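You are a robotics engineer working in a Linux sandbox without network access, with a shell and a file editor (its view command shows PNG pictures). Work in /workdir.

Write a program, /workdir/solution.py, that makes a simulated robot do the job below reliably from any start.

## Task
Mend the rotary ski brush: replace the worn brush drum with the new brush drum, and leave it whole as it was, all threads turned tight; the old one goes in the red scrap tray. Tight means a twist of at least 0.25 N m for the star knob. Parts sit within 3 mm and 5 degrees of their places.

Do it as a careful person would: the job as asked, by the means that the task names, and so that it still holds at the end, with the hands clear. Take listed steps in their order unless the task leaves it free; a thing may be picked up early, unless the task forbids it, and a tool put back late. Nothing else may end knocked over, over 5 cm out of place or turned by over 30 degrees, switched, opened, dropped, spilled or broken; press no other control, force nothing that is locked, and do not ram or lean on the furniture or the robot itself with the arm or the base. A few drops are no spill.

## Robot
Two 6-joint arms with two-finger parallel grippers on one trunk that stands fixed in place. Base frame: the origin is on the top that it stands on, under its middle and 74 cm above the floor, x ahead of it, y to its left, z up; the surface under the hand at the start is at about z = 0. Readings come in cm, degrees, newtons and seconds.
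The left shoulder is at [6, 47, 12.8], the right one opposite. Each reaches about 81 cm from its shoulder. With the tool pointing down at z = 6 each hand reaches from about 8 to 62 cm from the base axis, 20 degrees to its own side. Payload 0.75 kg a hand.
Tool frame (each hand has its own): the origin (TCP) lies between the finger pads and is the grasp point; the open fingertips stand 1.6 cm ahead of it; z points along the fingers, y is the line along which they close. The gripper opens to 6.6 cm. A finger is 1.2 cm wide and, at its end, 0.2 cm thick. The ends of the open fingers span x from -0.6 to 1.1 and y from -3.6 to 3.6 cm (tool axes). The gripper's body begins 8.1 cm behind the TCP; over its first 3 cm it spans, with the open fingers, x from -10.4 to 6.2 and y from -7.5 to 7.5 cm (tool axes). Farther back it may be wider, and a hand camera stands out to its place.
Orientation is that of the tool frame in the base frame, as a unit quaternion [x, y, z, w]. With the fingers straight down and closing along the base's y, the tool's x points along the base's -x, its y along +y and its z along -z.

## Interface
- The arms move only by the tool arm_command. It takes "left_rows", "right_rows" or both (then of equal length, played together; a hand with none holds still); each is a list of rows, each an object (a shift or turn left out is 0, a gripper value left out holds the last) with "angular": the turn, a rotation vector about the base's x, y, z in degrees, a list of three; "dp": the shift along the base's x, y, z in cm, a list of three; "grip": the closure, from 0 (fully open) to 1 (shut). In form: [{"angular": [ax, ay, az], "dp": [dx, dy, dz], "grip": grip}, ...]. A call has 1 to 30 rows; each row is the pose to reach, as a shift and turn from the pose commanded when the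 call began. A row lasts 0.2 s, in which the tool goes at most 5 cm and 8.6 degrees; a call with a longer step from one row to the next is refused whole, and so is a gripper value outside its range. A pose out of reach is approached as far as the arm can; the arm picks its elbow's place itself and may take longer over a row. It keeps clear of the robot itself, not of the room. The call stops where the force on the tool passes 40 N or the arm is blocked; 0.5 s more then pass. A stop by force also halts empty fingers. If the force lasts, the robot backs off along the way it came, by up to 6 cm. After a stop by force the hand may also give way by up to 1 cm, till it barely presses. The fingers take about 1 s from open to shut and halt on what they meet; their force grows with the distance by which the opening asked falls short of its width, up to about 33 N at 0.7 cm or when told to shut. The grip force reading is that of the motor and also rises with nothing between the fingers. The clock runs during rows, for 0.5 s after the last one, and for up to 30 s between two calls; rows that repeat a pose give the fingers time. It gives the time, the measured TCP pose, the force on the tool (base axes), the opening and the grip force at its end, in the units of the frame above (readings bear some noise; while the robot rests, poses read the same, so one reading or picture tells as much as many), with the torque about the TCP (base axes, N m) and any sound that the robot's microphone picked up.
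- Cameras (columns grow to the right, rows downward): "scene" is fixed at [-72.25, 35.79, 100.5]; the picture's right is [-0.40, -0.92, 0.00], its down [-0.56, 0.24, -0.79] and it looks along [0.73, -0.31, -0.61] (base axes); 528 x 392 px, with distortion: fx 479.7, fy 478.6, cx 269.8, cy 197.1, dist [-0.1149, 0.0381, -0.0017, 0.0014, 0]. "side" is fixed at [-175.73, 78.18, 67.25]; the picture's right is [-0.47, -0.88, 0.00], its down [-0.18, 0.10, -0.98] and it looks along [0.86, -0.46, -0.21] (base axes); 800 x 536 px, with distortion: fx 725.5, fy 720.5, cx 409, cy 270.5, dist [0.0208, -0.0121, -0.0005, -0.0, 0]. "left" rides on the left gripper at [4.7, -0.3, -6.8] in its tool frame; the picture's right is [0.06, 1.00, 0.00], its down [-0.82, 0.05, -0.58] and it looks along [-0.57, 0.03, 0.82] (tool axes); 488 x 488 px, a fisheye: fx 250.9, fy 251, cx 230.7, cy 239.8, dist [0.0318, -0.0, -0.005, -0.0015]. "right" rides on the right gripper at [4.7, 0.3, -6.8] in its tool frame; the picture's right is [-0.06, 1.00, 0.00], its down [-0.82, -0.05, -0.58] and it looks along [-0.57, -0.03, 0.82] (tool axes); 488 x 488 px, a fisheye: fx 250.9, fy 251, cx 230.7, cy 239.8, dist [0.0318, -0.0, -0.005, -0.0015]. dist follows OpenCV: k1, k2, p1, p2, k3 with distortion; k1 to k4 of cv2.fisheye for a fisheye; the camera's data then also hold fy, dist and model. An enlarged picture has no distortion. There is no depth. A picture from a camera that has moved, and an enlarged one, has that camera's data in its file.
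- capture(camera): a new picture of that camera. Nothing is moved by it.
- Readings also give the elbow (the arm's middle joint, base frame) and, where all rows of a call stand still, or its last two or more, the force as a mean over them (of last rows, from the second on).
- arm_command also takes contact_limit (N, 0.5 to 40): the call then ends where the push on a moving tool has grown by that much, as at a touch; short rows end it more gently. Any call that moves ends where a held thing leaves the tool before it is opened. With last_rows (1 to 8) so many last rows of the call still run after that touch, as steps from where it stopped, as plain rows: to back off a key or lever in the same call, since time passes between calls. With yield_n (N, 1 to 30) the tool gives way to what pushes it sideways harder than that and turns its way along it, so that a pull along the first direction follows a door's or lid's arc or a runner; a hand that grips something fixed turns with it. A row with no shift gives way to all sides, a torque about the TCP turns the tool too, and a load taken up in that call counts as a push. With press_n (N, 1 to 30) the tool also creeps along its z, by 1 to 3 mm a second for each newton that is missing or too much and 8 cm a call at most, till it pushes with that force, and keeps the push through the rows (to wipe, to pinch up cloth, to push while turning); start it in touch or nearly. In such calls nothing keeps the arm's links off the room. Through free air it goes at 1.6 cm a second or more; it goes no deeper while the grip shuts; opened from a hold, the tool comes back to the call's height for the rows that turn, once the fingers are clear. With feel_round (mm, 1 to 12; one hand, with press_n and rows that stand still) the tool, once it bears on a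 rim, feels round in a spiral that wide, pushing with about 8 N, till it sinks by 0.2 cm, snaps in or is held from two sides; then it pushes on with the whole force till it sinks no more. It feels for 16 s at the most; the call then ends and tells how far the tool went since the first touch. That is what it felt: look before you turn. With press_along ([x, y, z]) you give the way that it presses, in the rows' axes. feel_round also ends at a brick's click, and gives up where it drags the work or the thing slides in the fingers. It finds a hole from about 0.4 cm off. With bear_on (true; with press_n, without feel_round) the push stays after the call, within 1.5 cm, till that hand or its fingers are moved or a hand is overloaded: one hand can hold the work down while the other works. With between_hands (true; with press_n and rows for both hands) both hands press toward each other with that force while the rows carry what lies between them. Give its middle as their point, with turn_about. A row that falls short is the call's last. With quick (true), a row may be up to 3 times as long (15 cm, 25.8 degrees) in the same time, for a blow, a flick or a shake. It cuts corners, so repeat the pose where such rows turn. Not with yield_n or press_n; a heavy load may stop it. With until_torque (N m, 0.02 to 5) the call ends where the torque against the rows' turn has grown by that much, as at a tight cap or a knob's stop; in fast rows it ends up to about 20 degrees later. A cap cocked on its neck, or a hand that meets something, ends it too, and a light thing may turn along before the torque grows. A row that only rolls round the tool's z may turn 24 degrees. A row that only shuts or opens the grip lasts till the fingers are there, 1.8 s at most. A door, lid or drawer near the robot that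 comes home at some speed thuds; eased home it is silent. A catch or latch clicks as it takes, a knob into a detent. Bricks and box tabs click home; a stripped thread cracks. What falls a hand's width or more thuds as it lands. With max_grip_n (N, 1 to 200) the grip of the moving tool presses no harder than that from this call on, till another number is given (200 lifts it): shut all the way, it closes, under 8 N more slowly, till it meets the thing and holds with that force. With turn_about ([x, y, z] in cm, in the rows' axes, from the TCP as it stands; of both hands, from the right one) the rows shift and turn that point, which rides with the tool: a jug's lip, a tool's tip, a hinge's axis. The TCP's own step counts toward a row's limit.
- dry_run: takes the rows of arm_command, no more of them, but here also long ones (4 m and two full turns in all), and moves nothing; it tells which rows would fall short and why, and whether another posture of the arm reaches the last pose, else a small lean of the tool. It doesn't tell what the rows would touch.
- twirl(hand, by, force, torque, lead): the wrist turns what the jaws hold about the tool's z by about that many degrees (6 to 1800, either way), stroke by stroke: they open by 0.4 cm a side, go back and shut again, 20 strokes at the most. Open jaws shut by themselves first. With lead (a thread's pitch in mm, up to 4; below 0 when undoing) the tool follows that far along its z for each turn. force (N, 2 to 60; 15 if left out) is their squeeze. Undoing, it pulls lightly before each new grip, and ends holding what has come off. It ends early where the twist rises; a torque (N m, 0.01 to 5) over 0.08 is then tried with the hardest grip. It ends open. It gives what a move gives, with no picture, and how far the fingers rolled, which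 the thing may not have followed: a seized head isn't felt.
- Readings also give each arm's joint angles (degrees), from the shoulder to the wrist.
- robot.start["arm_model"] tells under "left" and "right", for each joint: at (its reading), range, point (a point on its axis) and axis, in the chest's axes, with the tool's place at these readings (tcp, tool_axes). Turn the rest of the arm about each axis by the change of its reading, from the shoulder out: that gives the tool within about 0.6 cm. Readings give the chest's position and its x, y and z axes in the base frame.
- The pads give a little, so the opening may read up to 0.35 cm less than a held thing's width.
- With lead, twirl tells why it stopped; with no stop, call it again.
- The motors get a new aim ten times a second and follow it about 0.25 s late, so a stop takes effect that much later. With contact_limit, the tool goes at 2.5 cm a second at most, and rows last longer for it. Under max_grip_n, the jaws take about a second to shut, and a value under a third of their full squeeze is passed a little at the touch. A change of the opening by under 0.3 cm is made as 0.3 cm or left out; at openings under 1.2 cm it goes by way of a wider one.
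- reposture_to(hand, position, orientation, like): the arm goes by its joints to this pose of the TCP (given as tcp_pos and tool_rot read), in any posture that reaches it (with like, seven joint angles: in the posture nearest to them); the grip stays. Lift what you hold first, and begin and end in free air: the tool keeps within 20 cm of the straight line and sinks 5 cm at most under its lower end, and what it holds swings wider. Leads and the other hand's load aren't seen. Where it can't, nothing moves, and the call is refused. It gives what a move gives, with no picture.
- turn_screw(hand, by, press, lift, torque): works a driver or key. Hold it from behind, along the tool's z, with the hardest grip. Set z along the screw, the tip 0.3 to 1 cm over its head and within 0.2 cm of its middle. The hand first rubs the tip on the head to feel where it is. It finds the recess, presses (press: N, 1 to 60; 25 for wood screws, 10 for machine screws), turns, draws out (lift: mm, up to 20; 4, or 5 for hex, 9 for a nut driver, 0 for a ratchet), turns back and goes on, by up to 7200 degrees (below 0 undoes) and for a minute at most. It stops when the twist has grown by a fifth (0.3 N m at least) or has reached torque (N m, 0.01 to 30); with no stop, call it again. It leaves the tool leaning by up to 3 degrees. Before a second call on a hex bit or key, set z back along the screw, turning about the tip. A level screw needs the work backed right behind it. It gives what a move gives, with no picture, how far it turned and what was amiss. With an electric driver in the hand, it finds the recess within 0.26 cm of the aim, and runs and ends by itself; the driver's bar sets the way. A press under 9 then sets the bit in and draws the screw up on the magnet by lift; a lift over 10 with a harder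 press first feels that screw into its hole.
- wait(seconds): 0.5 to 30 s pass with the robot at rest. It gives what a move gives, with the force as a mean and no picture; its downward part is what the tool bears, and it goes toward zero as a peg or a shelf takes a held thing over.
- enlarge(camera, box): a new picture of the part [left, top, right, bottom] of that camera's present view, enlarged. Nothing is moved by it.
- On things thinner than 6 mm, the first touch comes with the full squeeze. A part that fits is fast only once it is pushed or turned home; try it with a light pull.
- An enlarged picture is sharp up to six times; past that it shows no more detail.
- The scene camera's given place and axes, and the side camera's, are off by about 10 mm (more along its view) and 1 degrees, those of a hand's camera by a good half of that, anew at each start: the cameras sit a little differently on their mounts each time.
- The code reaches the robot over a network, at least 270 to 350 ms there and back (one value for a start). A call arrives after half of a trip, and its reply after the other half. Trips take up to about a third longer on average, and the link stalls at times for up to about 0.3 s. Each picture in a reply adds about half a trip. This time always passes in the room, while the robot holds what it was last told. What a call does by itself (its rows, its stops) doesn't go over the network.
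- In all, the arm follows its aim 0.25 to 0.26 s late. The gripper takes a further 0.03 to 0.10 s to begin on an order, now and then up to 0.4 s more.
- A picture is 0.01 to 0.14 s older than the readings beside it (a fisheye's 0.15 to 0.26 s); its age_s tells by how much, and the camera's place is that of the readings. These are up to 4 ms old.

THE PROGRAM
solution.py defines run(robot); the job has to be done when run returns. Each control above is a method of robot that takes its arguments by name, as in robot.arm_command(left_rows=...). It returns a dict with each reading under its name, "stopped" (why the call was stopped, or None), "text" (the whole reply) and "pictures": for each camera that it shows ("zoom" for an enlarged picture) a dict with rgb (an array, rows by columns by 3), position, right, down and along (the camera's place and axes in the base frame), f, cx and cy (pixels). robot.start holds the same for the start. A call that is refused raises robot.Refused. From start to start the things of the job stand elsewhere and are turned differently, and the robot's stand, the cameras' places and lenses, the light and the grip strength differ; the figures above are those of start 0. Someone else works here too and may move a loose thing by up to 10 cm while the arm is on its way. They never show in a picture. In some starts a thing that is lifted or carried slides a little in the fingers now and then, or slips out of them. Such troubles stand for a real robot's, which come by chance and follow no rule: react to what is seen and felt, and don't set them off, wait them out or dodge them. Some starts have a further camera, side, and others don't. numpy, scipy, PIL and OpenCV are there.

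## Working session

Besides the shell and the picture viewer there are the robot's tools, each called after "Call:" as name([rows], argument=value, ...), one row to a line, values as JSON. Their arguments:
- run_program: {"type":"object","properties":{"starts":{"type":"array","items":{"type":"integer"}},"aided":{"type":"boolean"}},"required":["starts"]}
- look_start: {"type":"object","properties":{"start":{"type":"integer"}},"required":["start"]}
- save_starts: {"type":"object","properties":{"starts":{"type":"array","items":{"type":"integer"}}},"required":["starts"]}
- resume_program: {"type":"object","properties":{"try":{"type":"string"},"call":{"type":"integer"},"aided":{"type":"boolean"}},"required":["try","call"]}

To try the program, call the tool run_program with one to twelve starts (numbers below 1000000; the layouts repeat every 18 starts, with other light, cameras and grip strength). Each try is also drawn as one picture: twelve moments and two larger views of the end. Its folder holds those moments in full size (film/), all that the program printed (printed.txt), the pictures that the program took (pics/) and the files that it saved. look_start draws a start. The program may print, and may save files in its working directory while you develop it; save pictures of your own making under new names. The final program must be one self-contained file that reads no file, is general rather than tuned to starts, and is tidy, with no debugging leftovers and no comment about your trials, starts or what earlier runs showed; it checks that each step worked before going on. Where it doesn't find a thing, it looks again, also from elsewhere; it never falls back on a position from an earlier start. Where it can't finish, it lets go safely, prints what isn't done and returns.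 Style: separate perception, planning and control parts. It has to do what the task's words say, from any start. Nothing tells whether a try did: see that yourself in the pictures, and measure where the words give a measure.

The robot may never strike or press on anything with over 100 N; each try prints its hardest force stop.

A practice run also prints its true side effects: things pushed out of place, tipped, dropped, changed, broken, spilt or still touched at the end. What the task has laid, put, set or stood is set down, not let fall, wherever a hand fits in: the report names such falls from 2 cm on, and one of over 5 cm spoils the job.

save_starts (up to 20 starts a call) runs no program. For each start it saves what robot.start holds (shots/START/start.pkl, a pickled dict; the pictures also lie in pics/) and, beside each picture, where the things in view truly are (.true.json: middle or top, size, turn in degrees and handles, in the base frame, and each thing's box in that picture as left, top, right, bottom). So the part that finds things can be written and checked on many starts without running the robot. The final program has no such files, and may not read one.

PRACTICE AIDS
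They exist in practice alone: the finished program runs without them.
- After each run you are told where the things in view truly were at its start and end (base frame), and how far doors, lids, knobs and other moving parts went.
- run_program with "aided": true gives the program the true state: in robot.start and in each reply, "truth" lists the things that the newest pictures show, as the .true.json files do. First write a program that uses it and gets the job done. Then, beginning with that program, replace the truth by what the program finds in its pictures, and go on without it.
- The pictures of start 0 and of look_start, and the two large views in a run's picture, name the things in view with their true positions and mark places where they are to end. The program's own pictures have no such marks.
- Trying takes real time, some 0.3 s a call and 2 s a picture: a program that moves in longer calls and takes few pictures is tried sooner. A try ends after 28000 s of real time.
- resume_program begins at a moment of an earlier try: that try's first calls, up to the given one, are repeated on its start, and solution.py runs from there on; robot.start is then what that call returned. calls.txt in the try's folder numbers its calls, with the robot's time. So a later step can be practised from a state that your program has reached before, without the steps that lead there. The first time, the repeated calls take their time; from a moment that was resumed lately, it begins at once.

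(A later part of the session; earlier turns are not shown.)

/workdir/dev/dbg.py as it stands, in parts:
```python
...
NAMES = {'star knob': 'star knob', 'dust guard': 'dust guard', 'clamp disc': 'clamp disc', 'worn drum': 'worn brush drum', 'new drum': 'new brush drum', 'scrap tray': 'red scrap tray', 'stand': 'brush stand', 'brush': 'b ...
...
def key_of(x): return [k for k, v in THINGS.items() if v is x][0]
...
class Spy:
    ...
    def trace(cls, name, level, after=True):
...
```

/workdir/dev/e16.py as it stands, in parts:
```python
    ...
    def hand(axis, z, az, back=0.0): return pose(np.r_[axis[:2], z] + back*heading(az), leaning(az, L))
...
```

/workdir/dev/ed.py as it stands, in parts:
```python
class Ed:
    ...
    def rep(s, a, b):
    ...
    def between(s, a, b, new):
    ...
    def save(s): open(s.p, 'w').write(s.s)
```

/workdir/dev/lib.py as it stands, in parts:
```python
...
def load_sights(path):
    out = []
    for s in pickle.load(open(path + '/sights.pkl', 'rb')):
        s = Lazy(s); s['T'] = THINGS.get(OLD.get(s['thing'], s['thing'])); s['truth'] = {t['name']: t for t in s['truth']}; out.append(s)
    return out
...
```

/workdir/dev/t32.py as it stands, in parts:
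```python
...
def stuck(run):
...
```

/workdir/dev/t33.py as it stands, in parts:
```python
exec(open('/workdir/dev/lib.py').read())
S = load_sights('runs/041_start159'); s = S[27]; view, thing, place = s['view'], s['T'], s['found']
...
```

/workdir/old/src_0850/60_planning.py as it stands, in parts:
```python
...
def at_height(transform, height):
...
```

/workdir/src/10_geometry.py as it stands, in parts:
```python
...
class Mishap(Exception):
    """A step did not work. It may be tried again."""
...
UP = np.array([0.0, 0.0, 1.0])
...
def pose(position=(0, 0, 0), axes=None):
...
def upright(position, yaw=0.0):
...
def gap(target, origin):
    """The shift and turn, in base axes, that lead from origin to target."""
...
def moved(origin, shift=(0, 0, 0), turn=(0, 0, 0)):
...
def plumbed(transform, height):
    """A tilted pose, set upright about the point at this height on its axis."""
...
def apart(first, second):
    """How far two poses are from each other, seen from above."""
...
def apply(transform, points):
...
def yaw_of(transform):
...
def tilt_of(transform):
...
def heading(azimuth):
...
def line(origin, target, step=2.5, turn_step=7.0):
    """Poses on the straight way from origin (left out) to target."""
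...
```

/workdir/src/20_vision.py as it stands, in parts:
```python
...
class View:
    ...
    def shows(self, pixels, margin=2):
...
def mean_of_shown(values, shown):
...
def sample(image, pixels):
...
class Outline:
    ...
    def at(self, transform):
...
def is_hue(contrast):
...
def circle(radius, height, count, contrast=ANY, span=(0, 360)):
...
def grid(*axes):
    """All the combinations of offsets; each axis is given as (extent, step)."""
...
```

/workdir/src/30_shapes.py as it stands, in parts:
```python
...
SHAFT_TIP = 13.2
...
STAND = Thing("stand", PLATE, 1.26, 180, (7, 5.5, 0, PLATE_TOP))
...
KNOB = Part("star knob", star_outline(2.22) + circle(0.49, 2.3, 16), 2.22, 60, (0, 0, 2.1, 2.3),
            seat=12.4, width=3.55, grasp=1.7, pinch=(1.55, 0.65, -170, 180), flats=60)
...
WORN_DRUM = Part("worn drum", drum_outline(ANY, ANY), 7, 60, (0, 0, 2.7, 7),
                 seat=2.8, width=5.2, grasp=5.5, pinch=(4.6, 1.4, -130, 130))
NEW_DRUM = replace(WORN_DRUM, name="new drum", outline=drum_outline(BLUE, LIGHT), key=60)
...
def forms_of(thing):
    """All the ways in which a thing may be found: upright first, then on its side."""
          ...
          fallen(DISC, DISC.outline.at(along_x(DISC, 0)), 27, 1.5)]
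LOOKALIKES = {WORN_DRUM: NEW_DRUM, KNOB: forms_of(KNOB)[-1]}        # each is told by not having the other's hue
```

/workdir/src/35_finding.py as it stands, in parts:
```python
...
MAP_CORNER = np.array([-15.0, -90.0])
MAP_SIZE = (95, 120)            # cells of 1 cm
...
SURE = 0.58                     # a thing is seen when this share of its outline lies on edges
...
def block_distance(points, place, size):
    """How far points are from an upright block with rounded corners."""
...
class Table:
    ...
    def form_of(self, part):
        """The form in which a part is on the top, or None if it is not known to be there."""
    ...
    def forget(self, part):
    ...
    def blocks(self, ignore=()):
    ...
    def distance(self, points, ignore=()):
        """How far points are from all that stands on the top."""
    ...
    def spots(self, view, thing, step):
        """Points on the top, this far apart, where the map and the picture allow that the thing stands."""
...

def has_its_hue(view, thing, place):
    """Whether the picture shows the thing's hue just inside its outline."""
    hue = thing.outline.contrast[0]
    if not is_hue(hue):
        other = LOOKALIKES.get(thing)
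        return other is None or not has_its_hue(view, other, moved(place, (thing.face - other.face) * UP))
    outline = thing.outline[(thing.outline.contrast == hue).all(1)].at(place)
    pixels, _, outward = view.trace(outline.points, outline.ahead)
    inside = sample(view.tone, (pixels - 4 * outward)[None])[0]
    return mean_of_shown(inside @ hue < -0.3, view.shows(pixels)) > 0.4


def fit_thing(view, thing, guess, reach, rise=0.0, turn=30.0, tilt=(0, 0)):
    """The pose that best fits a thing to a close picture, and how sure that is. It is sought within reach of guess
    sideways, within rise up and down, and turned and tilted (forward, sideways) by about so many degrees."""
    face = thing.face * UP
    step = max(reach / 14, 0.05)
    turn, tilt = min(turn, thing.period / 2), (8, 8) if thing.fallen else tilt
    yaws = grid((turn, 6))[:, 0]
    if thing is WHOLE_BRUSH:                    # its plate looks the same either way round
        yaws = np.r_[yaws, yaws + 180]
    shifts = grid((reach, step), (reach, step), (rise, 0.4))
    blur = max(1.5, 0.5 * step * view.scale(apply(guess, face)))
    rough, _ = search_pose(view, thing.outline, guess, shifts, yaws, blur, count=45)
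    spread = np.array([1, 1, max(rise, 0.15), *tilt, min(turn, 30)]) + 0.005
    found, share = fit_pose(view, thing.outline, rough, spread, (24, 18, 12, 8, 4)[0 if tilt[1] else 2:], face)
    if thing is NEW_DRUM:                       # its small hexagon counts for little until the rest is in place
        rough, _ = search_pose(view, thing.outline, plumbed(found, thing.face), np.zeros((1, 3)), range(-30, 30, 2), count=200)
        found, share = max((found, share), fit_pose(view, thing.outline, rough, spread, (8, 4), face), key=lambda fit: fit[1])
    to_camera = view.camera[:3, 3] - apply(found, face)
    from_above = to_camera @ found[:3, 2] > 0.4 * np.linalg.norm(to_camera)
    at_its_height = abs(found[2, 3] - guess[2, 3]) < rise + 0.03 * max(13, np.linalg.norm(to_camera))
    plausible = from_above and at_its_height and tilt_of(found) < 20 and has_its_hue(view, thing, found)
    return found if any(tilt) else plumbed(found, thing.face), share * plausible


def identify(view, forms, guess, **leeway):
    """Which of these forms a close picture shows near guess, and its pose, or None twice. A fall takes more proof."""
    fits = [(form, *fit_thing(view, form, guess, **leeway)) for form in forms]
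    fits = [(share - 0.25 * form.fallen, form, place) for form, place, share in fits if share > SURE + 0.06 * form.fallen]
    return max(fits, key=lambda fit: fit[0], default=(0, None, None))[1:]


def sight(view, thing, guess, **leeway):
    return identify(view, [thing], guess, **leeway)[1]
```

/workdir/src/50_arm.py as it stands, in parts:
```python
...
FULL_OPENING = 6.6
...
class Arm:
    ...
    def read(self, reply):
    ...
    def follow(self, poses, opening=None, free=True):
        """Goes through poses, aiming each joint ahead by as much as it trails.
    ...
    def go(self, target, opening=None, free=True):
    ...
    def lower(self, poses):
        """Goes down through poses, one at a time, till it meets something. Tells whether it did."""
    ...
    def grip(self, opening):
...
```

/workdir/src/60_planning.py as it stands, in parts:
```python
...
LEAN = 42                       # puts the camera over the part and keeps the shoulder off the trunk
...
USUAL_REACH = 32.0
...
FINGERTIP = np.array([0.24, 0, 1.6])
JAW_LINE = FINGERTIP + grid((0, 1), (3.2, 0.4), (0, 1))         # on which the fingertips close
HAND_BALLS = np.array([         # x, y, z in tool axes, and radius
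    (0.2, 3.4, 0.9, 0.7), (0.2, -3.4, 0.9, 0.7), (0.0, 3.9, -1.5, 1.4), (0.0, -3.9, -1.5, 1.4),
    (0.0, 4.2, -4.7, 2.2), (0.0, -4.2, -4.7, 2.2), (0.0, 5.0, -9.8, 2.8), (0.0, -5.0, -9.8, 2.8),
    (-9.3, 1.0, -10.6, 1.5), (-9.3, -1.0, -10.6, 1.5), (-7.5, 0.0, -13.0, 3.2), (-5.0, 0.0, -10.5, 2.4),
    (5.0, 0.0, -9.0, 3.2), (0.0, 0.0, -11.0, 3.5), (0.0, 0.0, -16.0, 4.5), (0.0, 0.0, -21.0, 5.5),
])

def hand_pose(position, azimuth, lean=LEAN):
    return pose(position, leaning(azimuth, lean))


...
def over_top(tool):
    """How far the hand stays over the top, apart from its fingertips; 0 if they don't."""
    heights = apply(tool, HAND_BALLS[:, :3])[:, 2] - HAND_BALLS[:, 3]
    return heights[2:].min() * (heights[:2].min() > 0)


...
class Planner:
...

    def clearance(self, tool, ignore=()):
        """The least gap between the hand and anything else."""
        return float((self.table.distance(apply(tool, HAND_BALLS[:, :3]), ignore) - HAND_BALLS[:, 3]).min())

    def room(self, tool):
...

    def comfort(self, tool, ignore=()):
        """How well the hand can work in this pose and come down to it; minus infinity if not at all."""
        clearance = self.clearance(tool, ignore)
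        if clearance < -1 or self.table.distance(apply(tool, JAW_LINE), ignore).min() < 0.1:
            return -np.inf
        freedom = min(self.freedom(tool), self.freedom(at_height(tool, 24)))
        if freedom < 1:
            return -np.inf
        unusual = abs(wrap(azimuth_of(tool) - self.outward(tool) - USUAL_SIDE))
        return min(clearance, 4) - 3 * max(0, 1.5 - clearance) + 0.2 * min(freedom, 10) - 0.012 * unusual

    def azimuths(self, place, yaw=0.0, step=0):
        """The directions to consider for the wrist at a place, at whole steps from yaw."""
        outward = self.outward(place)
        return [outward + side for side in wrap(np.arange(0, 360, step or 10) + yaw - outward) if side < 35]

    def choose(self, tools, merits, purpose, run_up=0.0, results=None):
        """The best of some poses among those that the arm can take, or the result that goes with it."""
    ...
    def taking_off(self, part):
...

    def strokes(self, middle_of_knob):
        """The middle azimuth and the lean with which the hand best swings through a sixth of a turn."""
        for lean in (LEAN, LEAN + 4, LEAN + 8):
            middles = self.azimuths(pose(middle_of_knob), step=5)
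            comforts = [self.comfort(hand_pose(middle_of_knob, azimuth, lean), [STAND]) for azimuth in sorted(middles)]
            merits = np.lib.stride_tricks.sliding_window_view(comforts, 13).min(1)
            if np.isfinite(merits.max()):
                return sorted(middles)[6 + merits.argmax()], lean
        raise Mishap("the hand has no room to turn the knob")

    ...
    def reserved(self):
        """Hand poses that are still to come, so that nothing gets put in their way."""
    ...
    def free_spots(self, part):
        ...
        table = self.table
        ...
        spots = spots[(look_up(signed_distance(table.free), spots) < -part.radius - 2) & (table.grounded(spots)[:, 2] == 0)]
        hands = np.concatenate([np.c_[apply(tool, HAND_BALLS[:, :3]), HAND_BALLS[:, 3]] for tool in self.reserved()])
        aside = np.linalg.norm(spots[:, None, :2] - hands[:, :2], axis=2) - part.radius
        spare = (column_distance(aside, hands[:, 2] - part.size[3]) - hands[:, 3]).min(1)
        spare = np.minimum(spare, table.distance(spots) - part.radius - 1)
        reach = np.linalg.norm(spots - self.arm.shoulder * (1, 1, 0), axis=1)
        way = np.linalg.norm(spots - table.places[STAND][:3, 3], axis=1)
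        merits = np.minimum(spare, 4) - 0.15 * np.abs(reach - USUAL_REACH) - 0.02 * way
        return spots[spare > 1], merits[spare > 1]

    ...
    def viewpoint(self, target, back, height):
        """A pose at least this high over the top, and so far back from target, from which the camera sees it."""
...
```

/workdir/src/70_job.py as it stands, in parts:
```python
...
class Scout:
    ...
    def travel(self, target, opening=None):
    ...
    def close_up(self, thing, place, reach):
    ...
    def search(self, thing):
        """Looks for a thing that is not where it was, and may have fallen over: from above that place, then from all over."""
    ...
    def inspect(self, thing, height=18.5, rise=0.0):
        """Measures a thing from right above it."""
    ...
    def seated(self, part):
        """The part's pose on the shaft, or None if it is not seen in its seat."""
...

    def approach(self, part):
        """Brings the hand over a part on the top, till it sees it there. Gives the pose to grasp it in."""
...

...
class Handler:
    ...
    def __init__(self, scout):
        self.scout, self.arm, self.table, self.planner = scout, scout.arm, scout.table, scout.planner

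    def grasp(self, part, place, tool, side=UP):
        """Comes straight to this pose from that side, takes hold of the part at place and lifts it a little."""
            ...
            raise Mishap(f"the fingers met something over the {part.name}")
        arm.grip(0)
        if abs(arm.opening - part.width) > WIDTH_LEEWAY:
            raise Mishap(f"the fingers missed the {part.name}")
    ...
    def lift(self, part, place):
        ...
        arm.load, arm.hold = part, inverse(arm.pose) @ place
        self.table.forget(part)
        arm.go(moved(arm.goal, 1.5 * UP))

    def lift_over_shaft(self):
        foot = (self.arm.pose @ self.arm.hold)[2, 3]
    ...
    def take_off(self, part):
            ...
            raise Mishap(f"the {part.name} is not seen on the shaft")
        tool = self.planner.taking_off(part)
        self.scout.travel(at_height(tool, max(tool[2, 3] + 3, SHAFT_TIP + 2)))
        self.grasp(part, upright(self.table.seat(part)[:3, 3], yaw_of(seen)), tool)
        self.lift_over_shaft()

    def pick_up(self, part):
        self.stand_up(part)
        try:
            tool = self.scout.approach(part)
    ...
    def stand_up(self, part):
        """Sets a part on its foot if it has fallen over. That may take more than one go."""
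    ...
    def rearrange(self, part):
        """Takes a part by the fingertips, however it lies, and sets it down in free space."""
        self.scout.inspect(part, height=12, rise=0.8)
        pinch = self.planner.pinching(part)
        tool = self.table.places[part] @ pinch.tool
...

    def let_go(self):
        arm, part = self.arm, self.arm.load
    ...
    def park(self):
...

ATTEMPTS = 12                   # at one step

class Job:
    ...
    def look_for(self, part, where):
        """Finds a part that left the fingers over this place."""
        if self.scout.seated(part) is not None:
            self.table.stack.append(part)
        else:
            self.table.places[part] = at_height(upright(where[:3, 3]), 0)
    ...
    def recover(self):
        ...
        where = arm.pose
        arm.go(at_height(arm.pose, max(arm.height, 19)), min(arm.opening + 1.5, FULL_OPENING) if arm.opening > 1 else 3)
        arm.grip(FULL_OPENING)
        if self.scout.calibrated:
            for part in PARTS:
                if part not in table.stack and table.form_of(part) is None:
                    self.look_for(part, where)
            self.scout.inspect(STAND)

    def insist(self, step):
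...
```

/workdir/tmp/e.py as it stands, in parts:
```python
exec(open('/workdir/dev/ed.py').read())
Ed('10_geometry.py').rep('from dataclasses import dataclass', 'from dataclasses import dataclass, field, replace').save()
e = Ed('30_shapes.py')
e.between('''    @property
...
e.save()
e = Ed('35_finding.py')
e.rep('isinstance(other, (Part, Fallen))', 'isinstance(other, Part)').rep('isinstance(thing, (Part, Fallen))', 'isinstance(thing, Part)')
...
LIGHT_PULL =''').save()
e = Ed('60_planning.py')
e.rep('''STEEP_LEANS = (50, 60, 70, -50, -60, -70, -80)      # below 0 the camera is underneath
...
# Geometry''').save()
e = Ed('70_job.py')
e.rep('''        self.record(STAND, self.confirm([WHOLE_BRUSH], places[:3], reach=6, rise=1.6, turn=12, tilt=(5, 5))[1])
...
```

View /workdir/tmp/m.png

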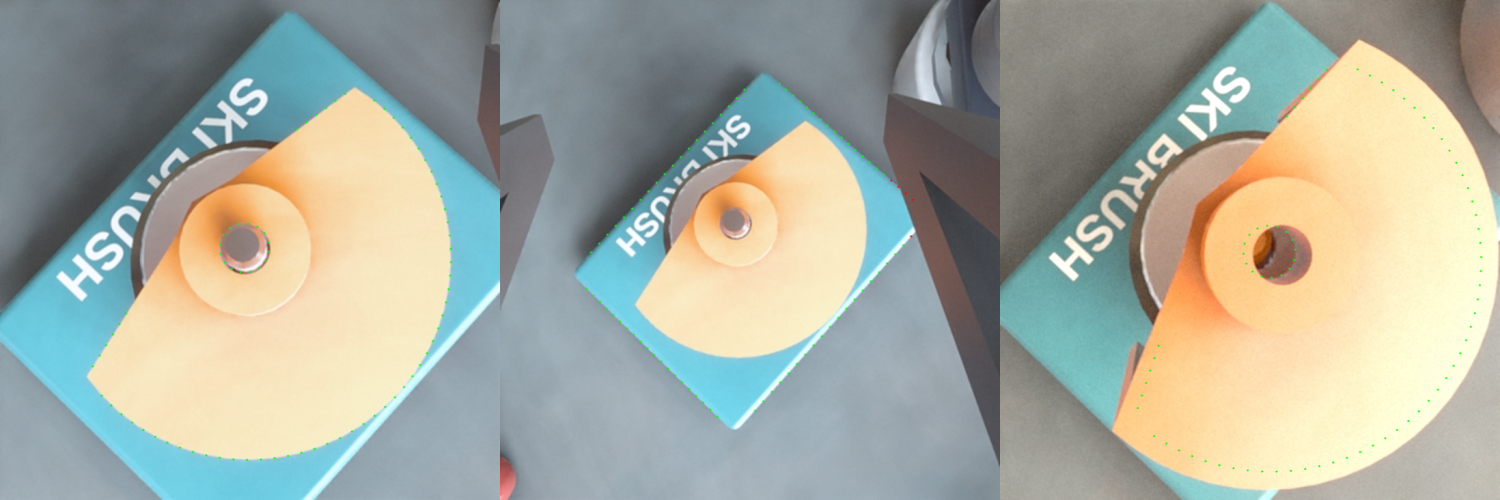

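```bash
cd /workdir; cat > dev/t34.py <<'EOF'
exec(open('/workdir/dev/lib.py').read())
# hue of each logged sight whose outline matched; is it the true thing?
rows = []
for path in sorted(sum((glob.glob(f'runs/0{n}_*') for n in (31,32,36,37,38,39,40,41)), [])):
    if not os.path.exists(path + '/sights.pkl'): continue
    for k, s in enumerate(load_sights(path)):
        T = s['T']
        if T is None or s['q'] < 0.55: continue
        H = LOOKALIKES.get(T, T); hue = H.outline.contrast[0]
        if not is_hue(hue): continue
        view = s['view']; place = moved(s['found'], (T.face - H.face) * UP)
        outline = H.outline[(H.outline.contrast == hue).all(1)].at(place); pixels, _, outward = view.trace(outline.points, outline.ahead); shown = view.shows(pixels)
        if shown.sum() < 5: continue
        inside, outside = (sample(view.tone, (pixels + d * outward)[None])[0][shown] @ hue for d in (-4, 4))
        t = s['truth'].get(NAMES[T.name]); true = bool(t) and np.linalg.norm(np.subtract(t['centre'][:2], s['found'][:2,3])) < 3.5
        rows.append(dict(run=path[5:8] + '_' + path.split('start')[1], k=k, key=key_of(T), q=s['q'], h40=np.percentile(inside, 40), h15=np.percentile(inside, 15), rel=np.percentile(inside - outside, 40), true=true, tilt=t and t.get('tilt'), dz=s['found'][2,3]-s['guess'][2,3], ft=tilt_of(s['found'])))
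pickle.dump(rows, open('tmp/hues.pkl', 'wb'))
EOF
time python dev/t34.py; cat > dev/t35.py <<'EOF'
import pickle, numpy as np
R = pickle.load(open('/workdir/tmp/hues.pkl','rb'))
for key in sorted({r['key'] for r in R}):
    for true in (True, False):
        X = sorted([r for r in R if r['key'] == key and r['true'] == true], key=lambda r: -r['h40'] * (1 if true and key not in ('worn drum', 'star knob') else -1))
        if X: print(key, true, len(X), 'h40', np.percentile([r['h40'] for r in X], [0, 5, 50, 95, 100]).round(2), ' '.join(f"{r['run']}:{r['k']}(q{r['q']:.2f} h{r['h40']:.2f} t{r['tilt']})" for r in X[:3]))
EOF
python dev/t35.py
```

```text
Gback True 18 h40 [-1.27 -1.26 -1.1  -0.96 -0.95] 041_164:50(q0.57 h-0.95 t84) 036_109:33(q0.76 h-0.96 t90) 041_157:29(q0.82 h-1.01 t90)
Gback False 2 h40 [-1.06 -1.05 -1.   -0.95 -0.95] 041_160:617(q0.57 h-1.06 t8) 041_159:465(q0.59 h-0.95 t0)
Gface True 47 h40 [-1.44 -1.26 -1.08 -0.93 -0.86] 041_164:51(q0.89 h-0.86 t84) 041_164:73(q0.75 h-0.91 t84) 036_117:28(q0.89 h-0.93 t84)
Kinv True 54 h40 [-1.47 -1.07 -0.89  0.02  0.11] 041_159:24(q0.64 h0.11 t0) 039_142:24(q0.64 h0.05 t0) 041_166:24(q0.67 h0.03 t0)
brush True 664 h40 [-0.8  -0.72 -0.58 -0.41 -0.31] 036_116:4(q0.68 h-0.31 t0) 038_140:4(q0.70 h-0.31 t0) 032_96:4(q0.68 h-0.32 t0)
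dust guard True 429 h40 [-1.46 -1.26 -0.89 -0.25 -0.22] 041_159:362(q0.91 h-0.22 t0) 041_159:243(q0.97 h-0.24 t0) 041_159:244(q0.98 h-0.24 t0)
new drum True 261 h40 [-1.2  -1.16 -0.97 -0.79 -0.44] 041_163:87(q0.72 h-0.44 t180) 037_135:46(q0.69 h-0.59 t180) 038_138:9(q0.95 h-0.70 t0)
new drum False 9 h40 [-0.   -0.    0.13  0.14  0.14] 041_158:72(q0.97 h-0.00 t90) 041_158:54(q0.95 h-0.00 t90) 036_110:273(q0.89 h0.13 t62)
scrap tray True 194 h40 [-1.21 -1.11 -0.96 -0.83 -0.66] 032_95:30(q0.87 h-0.66 t0) 032_95:33(q0.93 h-0.72 t0) 037_135:10(q0.99 h-0.73 t0)
stand True 905 h40 [-0.82 -0.77 -0.63 -0.46 -0.39] 038_143:212(q0.66 h-0.39 t0) 038_143:211(q0.66 h-0.39 t0) 038_143:210(q0.72 h-0.41 t0)
star knob True 842 h40 [-1.44 -0.17 -0.01  0.09  0.19] 041_162:24(q0.72 h-1.44 t180) 039_139:24(q0.79 h-1.06 t180) 038_140:83(q0.73 h-1.06 t180)
worn drum True 235 h40 [-0.1  -0.04  0.08  0.19  0.22] 037_135:31(q0.99 h-0.10 t0) 037_135:32(q0.98 h-0.10 t0) 037_135:79(q0.95 h-0.09 t0)
worn drum False 4 h40 [-1.15 -1.13 -0.93 -0.86 -0.86] 036_117:61(q0.89 h-1.15 t0) 036_112:40(q0.89 h-1.00 t90) 036_111:108(q0.94 h-0.86 t90)
real	0m15.141s
user	0m11.608s
sys	0m2.286s
```

```bash
cd /workdir; cat > dev/t36.py <<'EOF'
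exec(open('/workdir/dev/t32.py').read())
def draw_map(table, marks=(), S=4):
    im = np.full((*MAP_SIZE, 3), 90, np.uint8); im[table.free] = 170; im[table.bare] = 235; im[table.clutter < 0] = (60, 60, 160)
    im = cv2.resize(im, None, fx=S, fy=S, interpolation=cv2.INTER_NEAREST)
    fine = np.dstack([np.moveaxis(np.indices(im.shape[:2]), 0, -1) / S + MAP_CORNER - 0.4, np.zeros(im.shape[:2])])
    for b in table.blocks(): im[block_distance(fine + b[0][2,3]*UP + 0.1*UP, *b) < 0] = (160, 110, 30)
    for m in marks: cv2.circle(im, tuple(int(v) for v in ((np.array(m[:2]) - MAP_CORNER + 0.4) * S)[::-1]), 4, (0, 200, 0), -1)
    return np.ascontiguousarray(im[::-1, ::-1])
if sys.argv[0].endswith('t36.py'):
  ims = []
  for run in sys.argv[1:]:
    job, F = stuck(run); S = load_sights('runs/' + run.replace('_', '_start')); T = S[-1]['truth']
    pic = job.robot.start['pictures']['scene']['rgb'][:, :, ::-1]
    ims.append(np.hstack([draw_map(job.table, [t['centre'] for t in T.values() if 'leaf' in t['name']]), cv2.resize(pic, (512, 380))]))
  cv2.imwrite('tmp/m.png', np.vstack(ims))
EOF
python dev/t36.py 041_162 041_166
```

```text
(no output)
```

View /workdir/tmp/m.png

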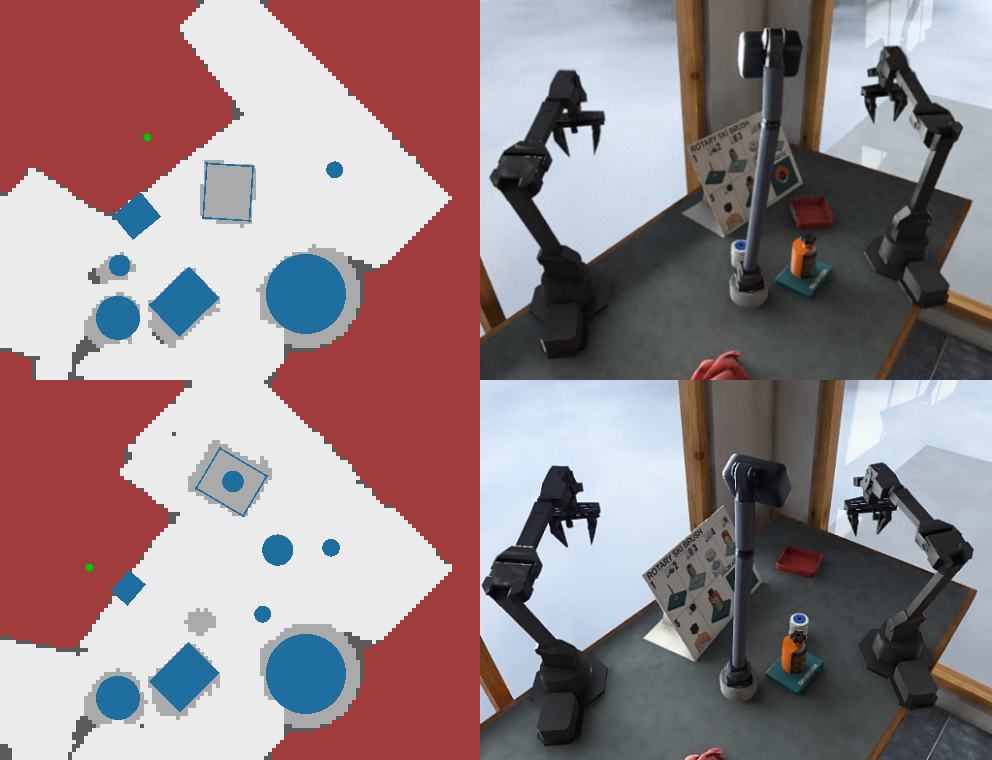

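```bash
cd /workdir; grep -B9 -m3 -E "MISHAP.*(met something|stopped on)" runs/041_start163/log.txt | cut -c1-210 | tail -32;  grep -B4 -m1 -E "MISHAP.*(stopped on)" runs/041_start160/log.txt | cut -c1-210
```

```text
[458 975.0] fit clamp disc
 [458 975.0] approach clamp disc
    [460 978.6] follow  7  p[ 14.94 -22.87   6.06] az-10 err[-0.16 -0.22  0.36] w6.6 F[0.6, 1.9, 3.4] Tz-0.05 
   sight#104 clamp disc q0.84 [ 14.62 -22.66  -0.04] y-0.0 t0.0 d [ 0.11 -0.1   0.3 ] | clamp disc [14.8, -22.6, 0.6] y-118.0 t0 f0.0 0.2s 
 [461 978.6] grasp clamp disc  
    [462 980.5] follow  6 1  p[ 15.12 -22.82   4.39] az-10 err[-0.09 -0.06  0.29] w6.6 F[0.8, 1.5, 3.5] Tz0.03 
    [463 981.5] follow   p[ 15.11 -22.85   3.16] az-10 err[-0.1  -0.09  0.15] w6.6 F[0.2, 1.9, 3.8] Tz0.02 
    [464 982.5] follow   p[ 14.98 -22.73   3.03] az-11 err[-0.23  0.03  0.83] w6.6 F[1.7, -2.1, 24.9] Tz-0.01 
    [464 982.5] lower  True p[ 14.98 -22.73   3.03] az-11 err[-0.23  0.03  0.83] w6.6 F[1.7, -2.1, 24.9] Tz-0.01 
!!!! MISHAP 464 982.5 the fingers met something over the clamp disc p[ 14.98 -22.73   3.03] az-11 err[-0.23  0.03  0.83] w6.6 F[1.7, -2.1, 24.9] Tz-0.01
--
   sight#105 stand q0.98 [  6.88 -12.82   0.07] y-45.0 t0.0 d [-0.   -0.01 -0.01] | stand [7.1, -12.7, 6.6] y-45.0 t0 f0.0 0.1s 
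[469 988.8] fit clamp disc
 [469 988.8] approach clamp disc
    [471 993.0] follow  7  p[ 15.75 -22.65   6.15] az10 err[ 0.04 -0.18  0.15] w6.6 F[0.2, 1.5, 2.3] Tz-0.05 
   sight#106 clamp disc q0.84 [ 14.61 -22.64  -0.02] y-0.0 t0.0 d [-0.01  0.02  0.03] | clamp disc [14.8, -22.6, 0.6] y-118.0 t0 f0.0 0.2s 
 [472 993.0] grasp clamp disc  
    [473 995.0] follow  6 1  p[ 15.86 -22.55   4.23] az10 err[ 0.17 -0.11  0.1 ] w6.6 F[1.8, -0.3, 3.0] Tz-0.02 
    [474 996.0] follow   p[ 15.88 -22.55   3.94] az10 err[ 0.19 -0.11  0.91] w6.6 F[3.9, -2.2, 23.8] Tz0.23 
    [474 996.0] lower  True p[ 15.88 -22.55   3.94] az10 err[ 0.19 -0.11  0.91] w6.6 F[3.9, -2.2, 23.8] Tz0.23 
!!!! MISHAP 474 996.0 the fingers met something over the clamp disc p[ 15.88 -22.55   3.94] az10 err[ 0.19 -0.11  0.91] w6.6 F[3.9, -2.2, 23.8] Tz0.23
--
   sight#107 stand q0.98 [  6.89 -12.83   0.07] y-44.9 t0.0 d [ 0.01 -0.01  0.  ] | stand [7.1, -12.7, 6.6] y-45.0 t0 f0.0 0.1s 
[479 1002.5] fit clamp disc
 [479 1002.5] approach clamp disc
    [481 1007.8] follow  7  p[ 15.25 -22.33   6.27] az39 err[ 0.18 -0.08  0.24] w6.6 F[-0.3, 2.5, 2.6] Tz-0.11 
   sight#108 clamp disc q0.86 [ 14.55 -22.68  -0.25] y-0.0 t0.0 d [-0.06 -0.04 -0.23] | clamp disc [14.8, -22.6, 0.6] y-118.0 t0 f0.0 0.2s 
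 [482 1007.8] grasp clamp disc  
    [483 1009.7] follow  6 1  p[ 15.12 -22.43   4.45] az39 err[ 0.11 -0.14  0.55] w6.6 F[2.7, 1.1, 14.0] Tz0.03 
   >> 484 ['stops so far: 1, the hardest at 40 N', 'stopped in row 1 (right hand): the force on the tool passed its limit at 40 N (the readings are from after the stop); the commanded pose is now the measured o
   >> 485 ['stops so far: 1, the hardest at 40 N']
!!!! MISHAP 485 1012.9 the arm was stopped on its way p[ 15.11 -22.43   4.46] az39 err[ 0.1  -0.14  1.66] w6.6 F[1.0, 0.9, 3.0] Tz0.01
   sight#90 Gface q0.20 [ 31.94 -23.8    0.64] y-85.0 t2.4 d [-1.07  1.46  0.64] | dust guard [7.7, -11.8, 9.8] y-35.0 t8 f4.9 3.3s NONE
    [316 896.9] follow    p[ 24.01 -36.15  32.47] az-60 err[ 0.01 -0.15  0.47] w6.59 F[3.6, 0.7, 2.6] Tz0.04 
   find dust guard [(27.3, -19.2, -6), (10.6, -14.6, 108), (-13.7, -31.2, 9), (3.7, -6.2, 120)] | dust guard [7.7, -11.8, 9.8] y-35.0 t8 f4.9 1.3s
   >> 319 ["right hand out of reach, approached as far as the arm can: row 11 (row 11: the arm would meet the robot's body; short by 2.2 cm and 1.0 degrees)"]
!!!! MISHAP 320 904.0 the arm was stopped on its way p[ -4.55 -34.68  32.66] az-20 err[-0.26 -0.05  2.66] w6.59 F[1.6, 0.7, 2.7] Tz0.11
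```

```bash
cd /workdir; cat > tmp/e1.py <<'EOF'
exec(open('/workdir/dev/ed.py').read())
e = Ed('30_shapes.py')
e.rep('''LOOKALIKES = {WORN_DRUM: NEW_DRUM, KNOB: forms_of(KNOB)[-1]}        # each is told by not having the other's hue
''', '''LOOKALIKES = ((NEW_DRUM, WORN_DRUM), (forms_of(KNOB)[-1], KNOB))        # only the first of each pair has a hue
''')
e.save()

e = Ed('35_finding.py')
e.between('def has_its_hue(view, thing, place):', 'def fit_thing(', '''def shows_hue(view, thing, place):
    """Whether the picture shows the thing's hue just inside its outline."""
    hue = thing.outline.contrast[0]
    outline = thing.outline[(thing.outline.contrast == hue).all(1)].at(place)
    pixels, _, outward = view.trace(outline.points, outline.ahead)
    inside = sample(view.tone, (pixels - 4 * outward)[None])[0]
    return mean_of_shown(inside @ hue < -0.3, view.shows(pixels)) > 0.4


def mistaken(view, thing, place):
    """Whether what is seen at place is the thing's lookalike."""
    return any(shows_hue(view, hued, moved(place, (thing.face - hued.face) * UP)) != (thing is hued)
               for hued, plain in LOOKALIKES if thing in (hued, plain))


''')
e.rep(''' and tilt_of(found) < 20 and has_its_hue(view, thing, found)''', ''' and tilt_of(found) < 20''')
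e.rep('''    fits = [(share - 0.25 * form.fallen, form, place) for form, place, share in fits if share > SURE + 0.06 * form.fallen]
''', '''    fits = [(share - 0.25 * form.fallen, form, place) for form, place, share in fits
            if share > SURE + 0.06 * form.fallen and not mistaken(view, form, place)]
''')
e.rep('''    return identify(view, [thing], guess, **leeway)[1]
''', '''    """The pose of a thing that is expected near guess, or None if it is not seen."""
    place, share = fit_thing(view, thing, guess, **leeway)
    return place if share > SURE else None
''')
e.save()

e = Ed('60_planning.py')
e.between('HAND_BALLS = np.array([', 'def hand_pose(', '''FINGER_BALLS = np.array([       # x, y from the pad and z in tool axes, and radius
    (0.2, 0.1, 0.9, 0.7), (0.0, 0.6, -1.5, 1.4), (0.0, 0.9, -4.7, 2.2),
])
PALM_BALLS = np.array([
    (0.0, 5.0, -9.8, 2.8), (0.0, -5.0, -9.8, 2.8), (-9.3, 1.0, -10.6, 1.5), (-9.3, -1.0, -10.6, 1.5),
    (-7.5, 0.0, -13.0, 3.2), (-5.0, 0.0, -10.5, 2.4), (5.0, 0.0, -9.0, 3.2),
    (0.0, 0.0, -11.0, 3.5), (0.0, 0.0, -16.0, 4.5), (0.0, 0.0, -21.0, 5.5),
])


def hand_balls(tool, opening=FULL_OPENING):
    """The middles and radii of balls that fill out the hand. The first two are its fingertips."""
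    fingers = [(ball + (0, opening / 2, 0, 0)) * (1, side, 1, 1) for ball in FINGER_BALLS for side in (1, -1)]
    balls = np.r_[fingers, PALM_BALLS]
    return apply(tool, balls[:, :3]), balls[:, 3]


''')
e.rep('''JAW_LINE = FINGERTIP + grid((0, 1), (3.2, 0.4), (0, 1))         # on which the fingertips close
''', '')
e.rep('''    heights = apply(tool, HAND_BALLS[:, :3])[:, 2] - HAND_BALLS[:, 3]
''', '''    middles, radii = hand_balls(tool)
    heights = middles[:, 2] - radii
''')
e.rep('''    def clearance(self, tool, ignore=()):
        """The least gap between the hand and anything else."""
        return float((self.table.distance(apply(tool, HAND_BALLS[:, :3]), ignore) - HAND_BALLS[:, 3]).min())
''', '''    def clearance(self, tool, ignore=(), opening=FULL_OPENING):
        """The least gap between the hand and anything else."""
        middles, radii = hand_balls(tool, opening)
        return float((self.table.distance(middles, ignore) - radii).min())
''')
e.rep('''    def comfort(self, tool, ignore=()):''', '''    def comfort(self, tool, ignore=(), opening=FULL_OPENING):''')
e.rep('''        clearance = self.clearance(tool, ignore)
        if clearance < -1 or self.table.distance(apply(tool, JAW_LINE), ignore).min() < 0.1:
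''', '''        clearance = self.clearance(tool, ignore, opening)
        between_tips = FINGERTIP + np.outer(np.linspace(-0.5, 0.5, 17), (0, opening, 0))
        if clearance < -1 or self.table.distance(apply(tool, between_tips), ignore).min() < 0.1:
''')
e.rep('''        hands = np.concatenate([np.c_[apply(tool, HAND_BALLS[:, :3]), HAND_BALLS[:, 3]] for tool in self.reserved()])
''', '''        hands = np.concatenate([np.column_stack(hand_balls(tool)) for tool in self.reserved()])
''')
e.rep('''        reach = np.linalg.norm(spots - self.arm.shoulder * (1, 1, 0), axis=1)
        way = np.linalg.norm(spots - table.places[STAND][:3, 3], axis=1)
        merits = np.minimum(spare, 4) - 0.15 * np.abs(reach - USUAL_REACH) - 0.02 * way
''', '''        way = np.linalg.norm(spots - table.places[STAND][:3, 3], axis=1)
        merits = np.minimum(spare, 4) + self.handiness(spots) - 0.02 * way
''')
e.rep('''    def azimuths(self, place''', '''    def handiness(self, spots):
        """The merit of points on the top by how far the arm has to reach for them."""
        return -0.15 * np.abs(np.linalg.norm(spots[:, :2] - self.arm.shoulder[:2], axis=1) - USUAL_REACH)

    def azimuths(self, place''')
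e.rep('''    def strokes(self, middle_of_knob):''', '''    def slides(self, part):
        """The shifts by which a part can slide along the top without meeting anything, and the merit of each."""
        place = self.table.places[part]
        hull = apply(place, part.hull)
        deepest = min(self.table.distance(hull, [part]).min(), 0) - 0.3
        for direction in range(0, 360, 20):
            shifts = np.outer(np.arange(0.5, 9, 0.5), heading(direction))
            clear = np.minimum.accumulate(self.table.distance(hull + shifts[:, None], [part]).min(1)) > deepest
            shifts = shifts[clear][5:]
            if len(shifts):
                ends = place[:3, 3] + shifts
                merits = np.minimum(self.table.distance(ends, [part]), 11) + self.handiness(ends)
                yield shifts[merits.argmax()], merits.max()

    def shoving(self, part):
        """The poses between which the shut fingers push a part into the open, and the shift that this gives it."""
        place = self.table.places[part]
        middle = place[:3, 3] + min(0.45 * part.size[3], 2.4) * UP
        options, merits = [], []
        for shift, merit in self.slides(part):
            way = shift / np.linalg.norm(shift)
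            behind = middle - way * ((middle - apply(place, part.hull)) @ way).max()
            for azimuth, lean in itertools.product(self.azimuths(place, step=30), (-30, 0, 20, LEAN)):
                first, last = (hand_pose(tip, azimuth, lean) @ pose(-FINGERTIP) for tip in (behind - 1.2 * way, behind + shift))
                options.append((first, last, shift))
                merits.append(merit + min(self.comfort(first, opening=0), self.comfort(last, [part], opening=0)))
        return self.choose([first for first, _, _ in options], merits, f"push the {part.name}", results=options)

    def strokes(self, middle_of_knob):''')
e.save()

e = Ed('70_job.py')
e.rep('''    def approach(self, part):''', '''    def caught(self, part):
        """The part's pose if, from high up and aslant, it is seen caught on the shaft above its seat; else None."""
        seat = self.table.seat(part)
        self.travel(self.planner.viewpoint(seat, back=12, height=26))
        rise = (SHAFT_TIP + 0.5 - part.bore - part.seat) / 2
        midway = moved(seat, rise * UP)
        seen = sight(self.close_up(part, midway, 1 + rise / 2), part, midway, reach=0.8, rise=rise, turn=180, tilt=(6, 6))
        if seen is None or part is KNOB:
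            return None
        seen = plumbed(seen, part.face)
        return seen if apart(seen, seat) < 0.8 < seen[2, 3] - part.seat else None

    def approach(self, part):''')
e.between('''    def grasp(self, part, place, tool, side=UP):''', '''        arm.grip(0)
        if abs(arm.opening - part.width)''', '''    def reach_in(self, tool, opening, side=UP):
        """Comes straight to this pose from that side, feeling for anything in the way."""
        self.arm.go(moved(tool, 2.6 * side), opening)
        if self.arm.lower([moved(tool, far * side) for far in (1.5, 0.7, 0)]) and self.arm.height > tool[2, 3] + 0.6:
            raise Mishap("the fingers met something on their way down")

    def retreat(self):
        """Takes the empty hand straight up and opens it."""
        arm = self.arm
        arm.go(at_height(arm.pose, max(arm.height, 19)), arm.opening + 1.5)
        arm.grip(FULL_OPENING)

    def grasp(self, part, place, tool, side=UP):
        """Takes hold of the part at place with the hand in this pose, and lifts it a little."""
        arm = self.arm
        self.reach_in(tool, part.width + 2.2, side)
''')
e.rep('''        self.scout, self.arm, self.table, self.planner = scout, scout.arm, scout.table, scout.planner
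''', '''        self.scout, self.arm, self.table, self.planner = scout, scout.arm, scout.table, scout.planner
        self.tries = []             # the part on the top that it is after, once for each try at it
''')
e.rep('''        self.table.forget(part)
        arm.go(moved(arm.goal, 1.5 * UP))
''', '''        self.table.forget(part)
        self.tries.clear()
        arm.go(moved(arm.goal, 1.5 * UP))
''')
e.rep('''        tool = self.planner.taking_off(part)
        self.scout.travel(at_height(tool, max(tool[2, 3] + 3, SHAFT_TIP + 2)))
        self.grasp(part, upright(self.table.seat(part)[:3, 3], yaw_of(seen)), tool)
        self.lift_over_shaft()

    def pick_up(self, part):
        self.stand_up(part)
''', '''        self.draw_off(part, upright(self.table.seat(part)[:3, 3], yaw_of(seen)))

    def draw_off(self, part, place):
        """Takes a part that is at this place on the shaft, from right above."""
        tool = moved(self.planner.taking_off(part), gap(place, self.table.seat(part))[:3])
        self.scout.travel(at_height(tool, self.arm.height))
        self.grasp(part, place, tool)
        self.lift_over_shaft()

    def pick_up(self, part):
        self.stand_up(part)
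        self.tries.append(part)
''')
e.rep('''        self.scout.inspect(part, height=12, rise=0.8)
        pinch =''', '''        self.tries.append(part)
        self.scout.inspect(part, height=12, rise=0.8)
        pinch =''')
e.rep('''    def let_go(self):''', '''    def make_room(self):
        """Pushes a part into the open once two tries have failed to take it where it is."""
        part = self.table.form_of(self.tries[-1]) if len(self.tries) > 1 else None
        if part:
            self.tries.clear()
            self.scout.inspect(part, height=part.size[3] + 8, rise=0.8)
            first, last, shift = self.planner.shoving(part)
            self.scout.travel(moved(first, 4.5 * UP), opening=0)
            self.reach_in(first, opening=0)
            self.arm.follow(line(first, last, 0.8), free=False)
            self.table.places[part] = moved(self.table.places[part], shift)
            self.retreat()
            self.scout.search(part)

    def let_go(self):''')
e.rep('''        if self.scout.seated(part) is not None:
            self.table.stack.append(part)
        else:''', '''        caught = self.scout.caught(part)
        if caught is not None:
            self.handler.draw_off(part, caught)
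            self.handler.park()
        elif self.scout.seated(part) is not None:
            self.table.stack.append(part)
        else:''')
e.rep('''        arm.go(at_height(arm.pose, max(arm.height, 19)), min(arm.opening + 1.5, FULL_OPENING) if arm.opening > 1 else 3)
        arm.grip(FULL_OPENING)
''', '''        self.handler.retreat()
''')
e.rep('''                    self.look_for(part, where)
''', '''                    self.look_for(part, where)
            self.handler.make_room()
''')
e.rep('''ATTEMPTS = 12 ''', '''ATTEMPTS = 16 ''')
e.save()
EOF
python tmp/e1.py; grep -n "HAND_BALLS\|JAW_LINE\|has_its_hue" src/*.py dev/dbg.py dev/t32.py dev/t21.py; cat dev/ed.py
```

```text
dev/t32.py:16:        rows.append((key_of(p.form)[:5], round(p.merit), round(wrap(azimuth_of(tool)-pl.outward(tool))), round(lean(tool)), round(min(pl.clearance(tool,[F]), pl.clearance(back,[F])),1), round(table.distance(apply(tool, JAW_LINE), [F]).min(),1), round(min(pl.freedom(tool), pl.freedom(back), 99),0), round(min(pl.freedom(at_height(tool,24)), pl.freedom(at_height(back,24)), 99),0)))
class Ed:
    def __init__(s, p): s.p = '/workdir/src/' + p if '/' not in p else p; s.s = open(s.p).read()
    def rep(s, a, b):
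        assert s.s.count(a) == 1, (s.s.count(a), a)
        s.s = s.s.replace(a, b); return s
    def between(s, a, b, new):
        i = s.s.index(a); j = s.s.index(b, i); s.s = s.s[:i] + new + s.s[j:]; return s
    def save(s): open(s.p, 'w').write(s.s)
```

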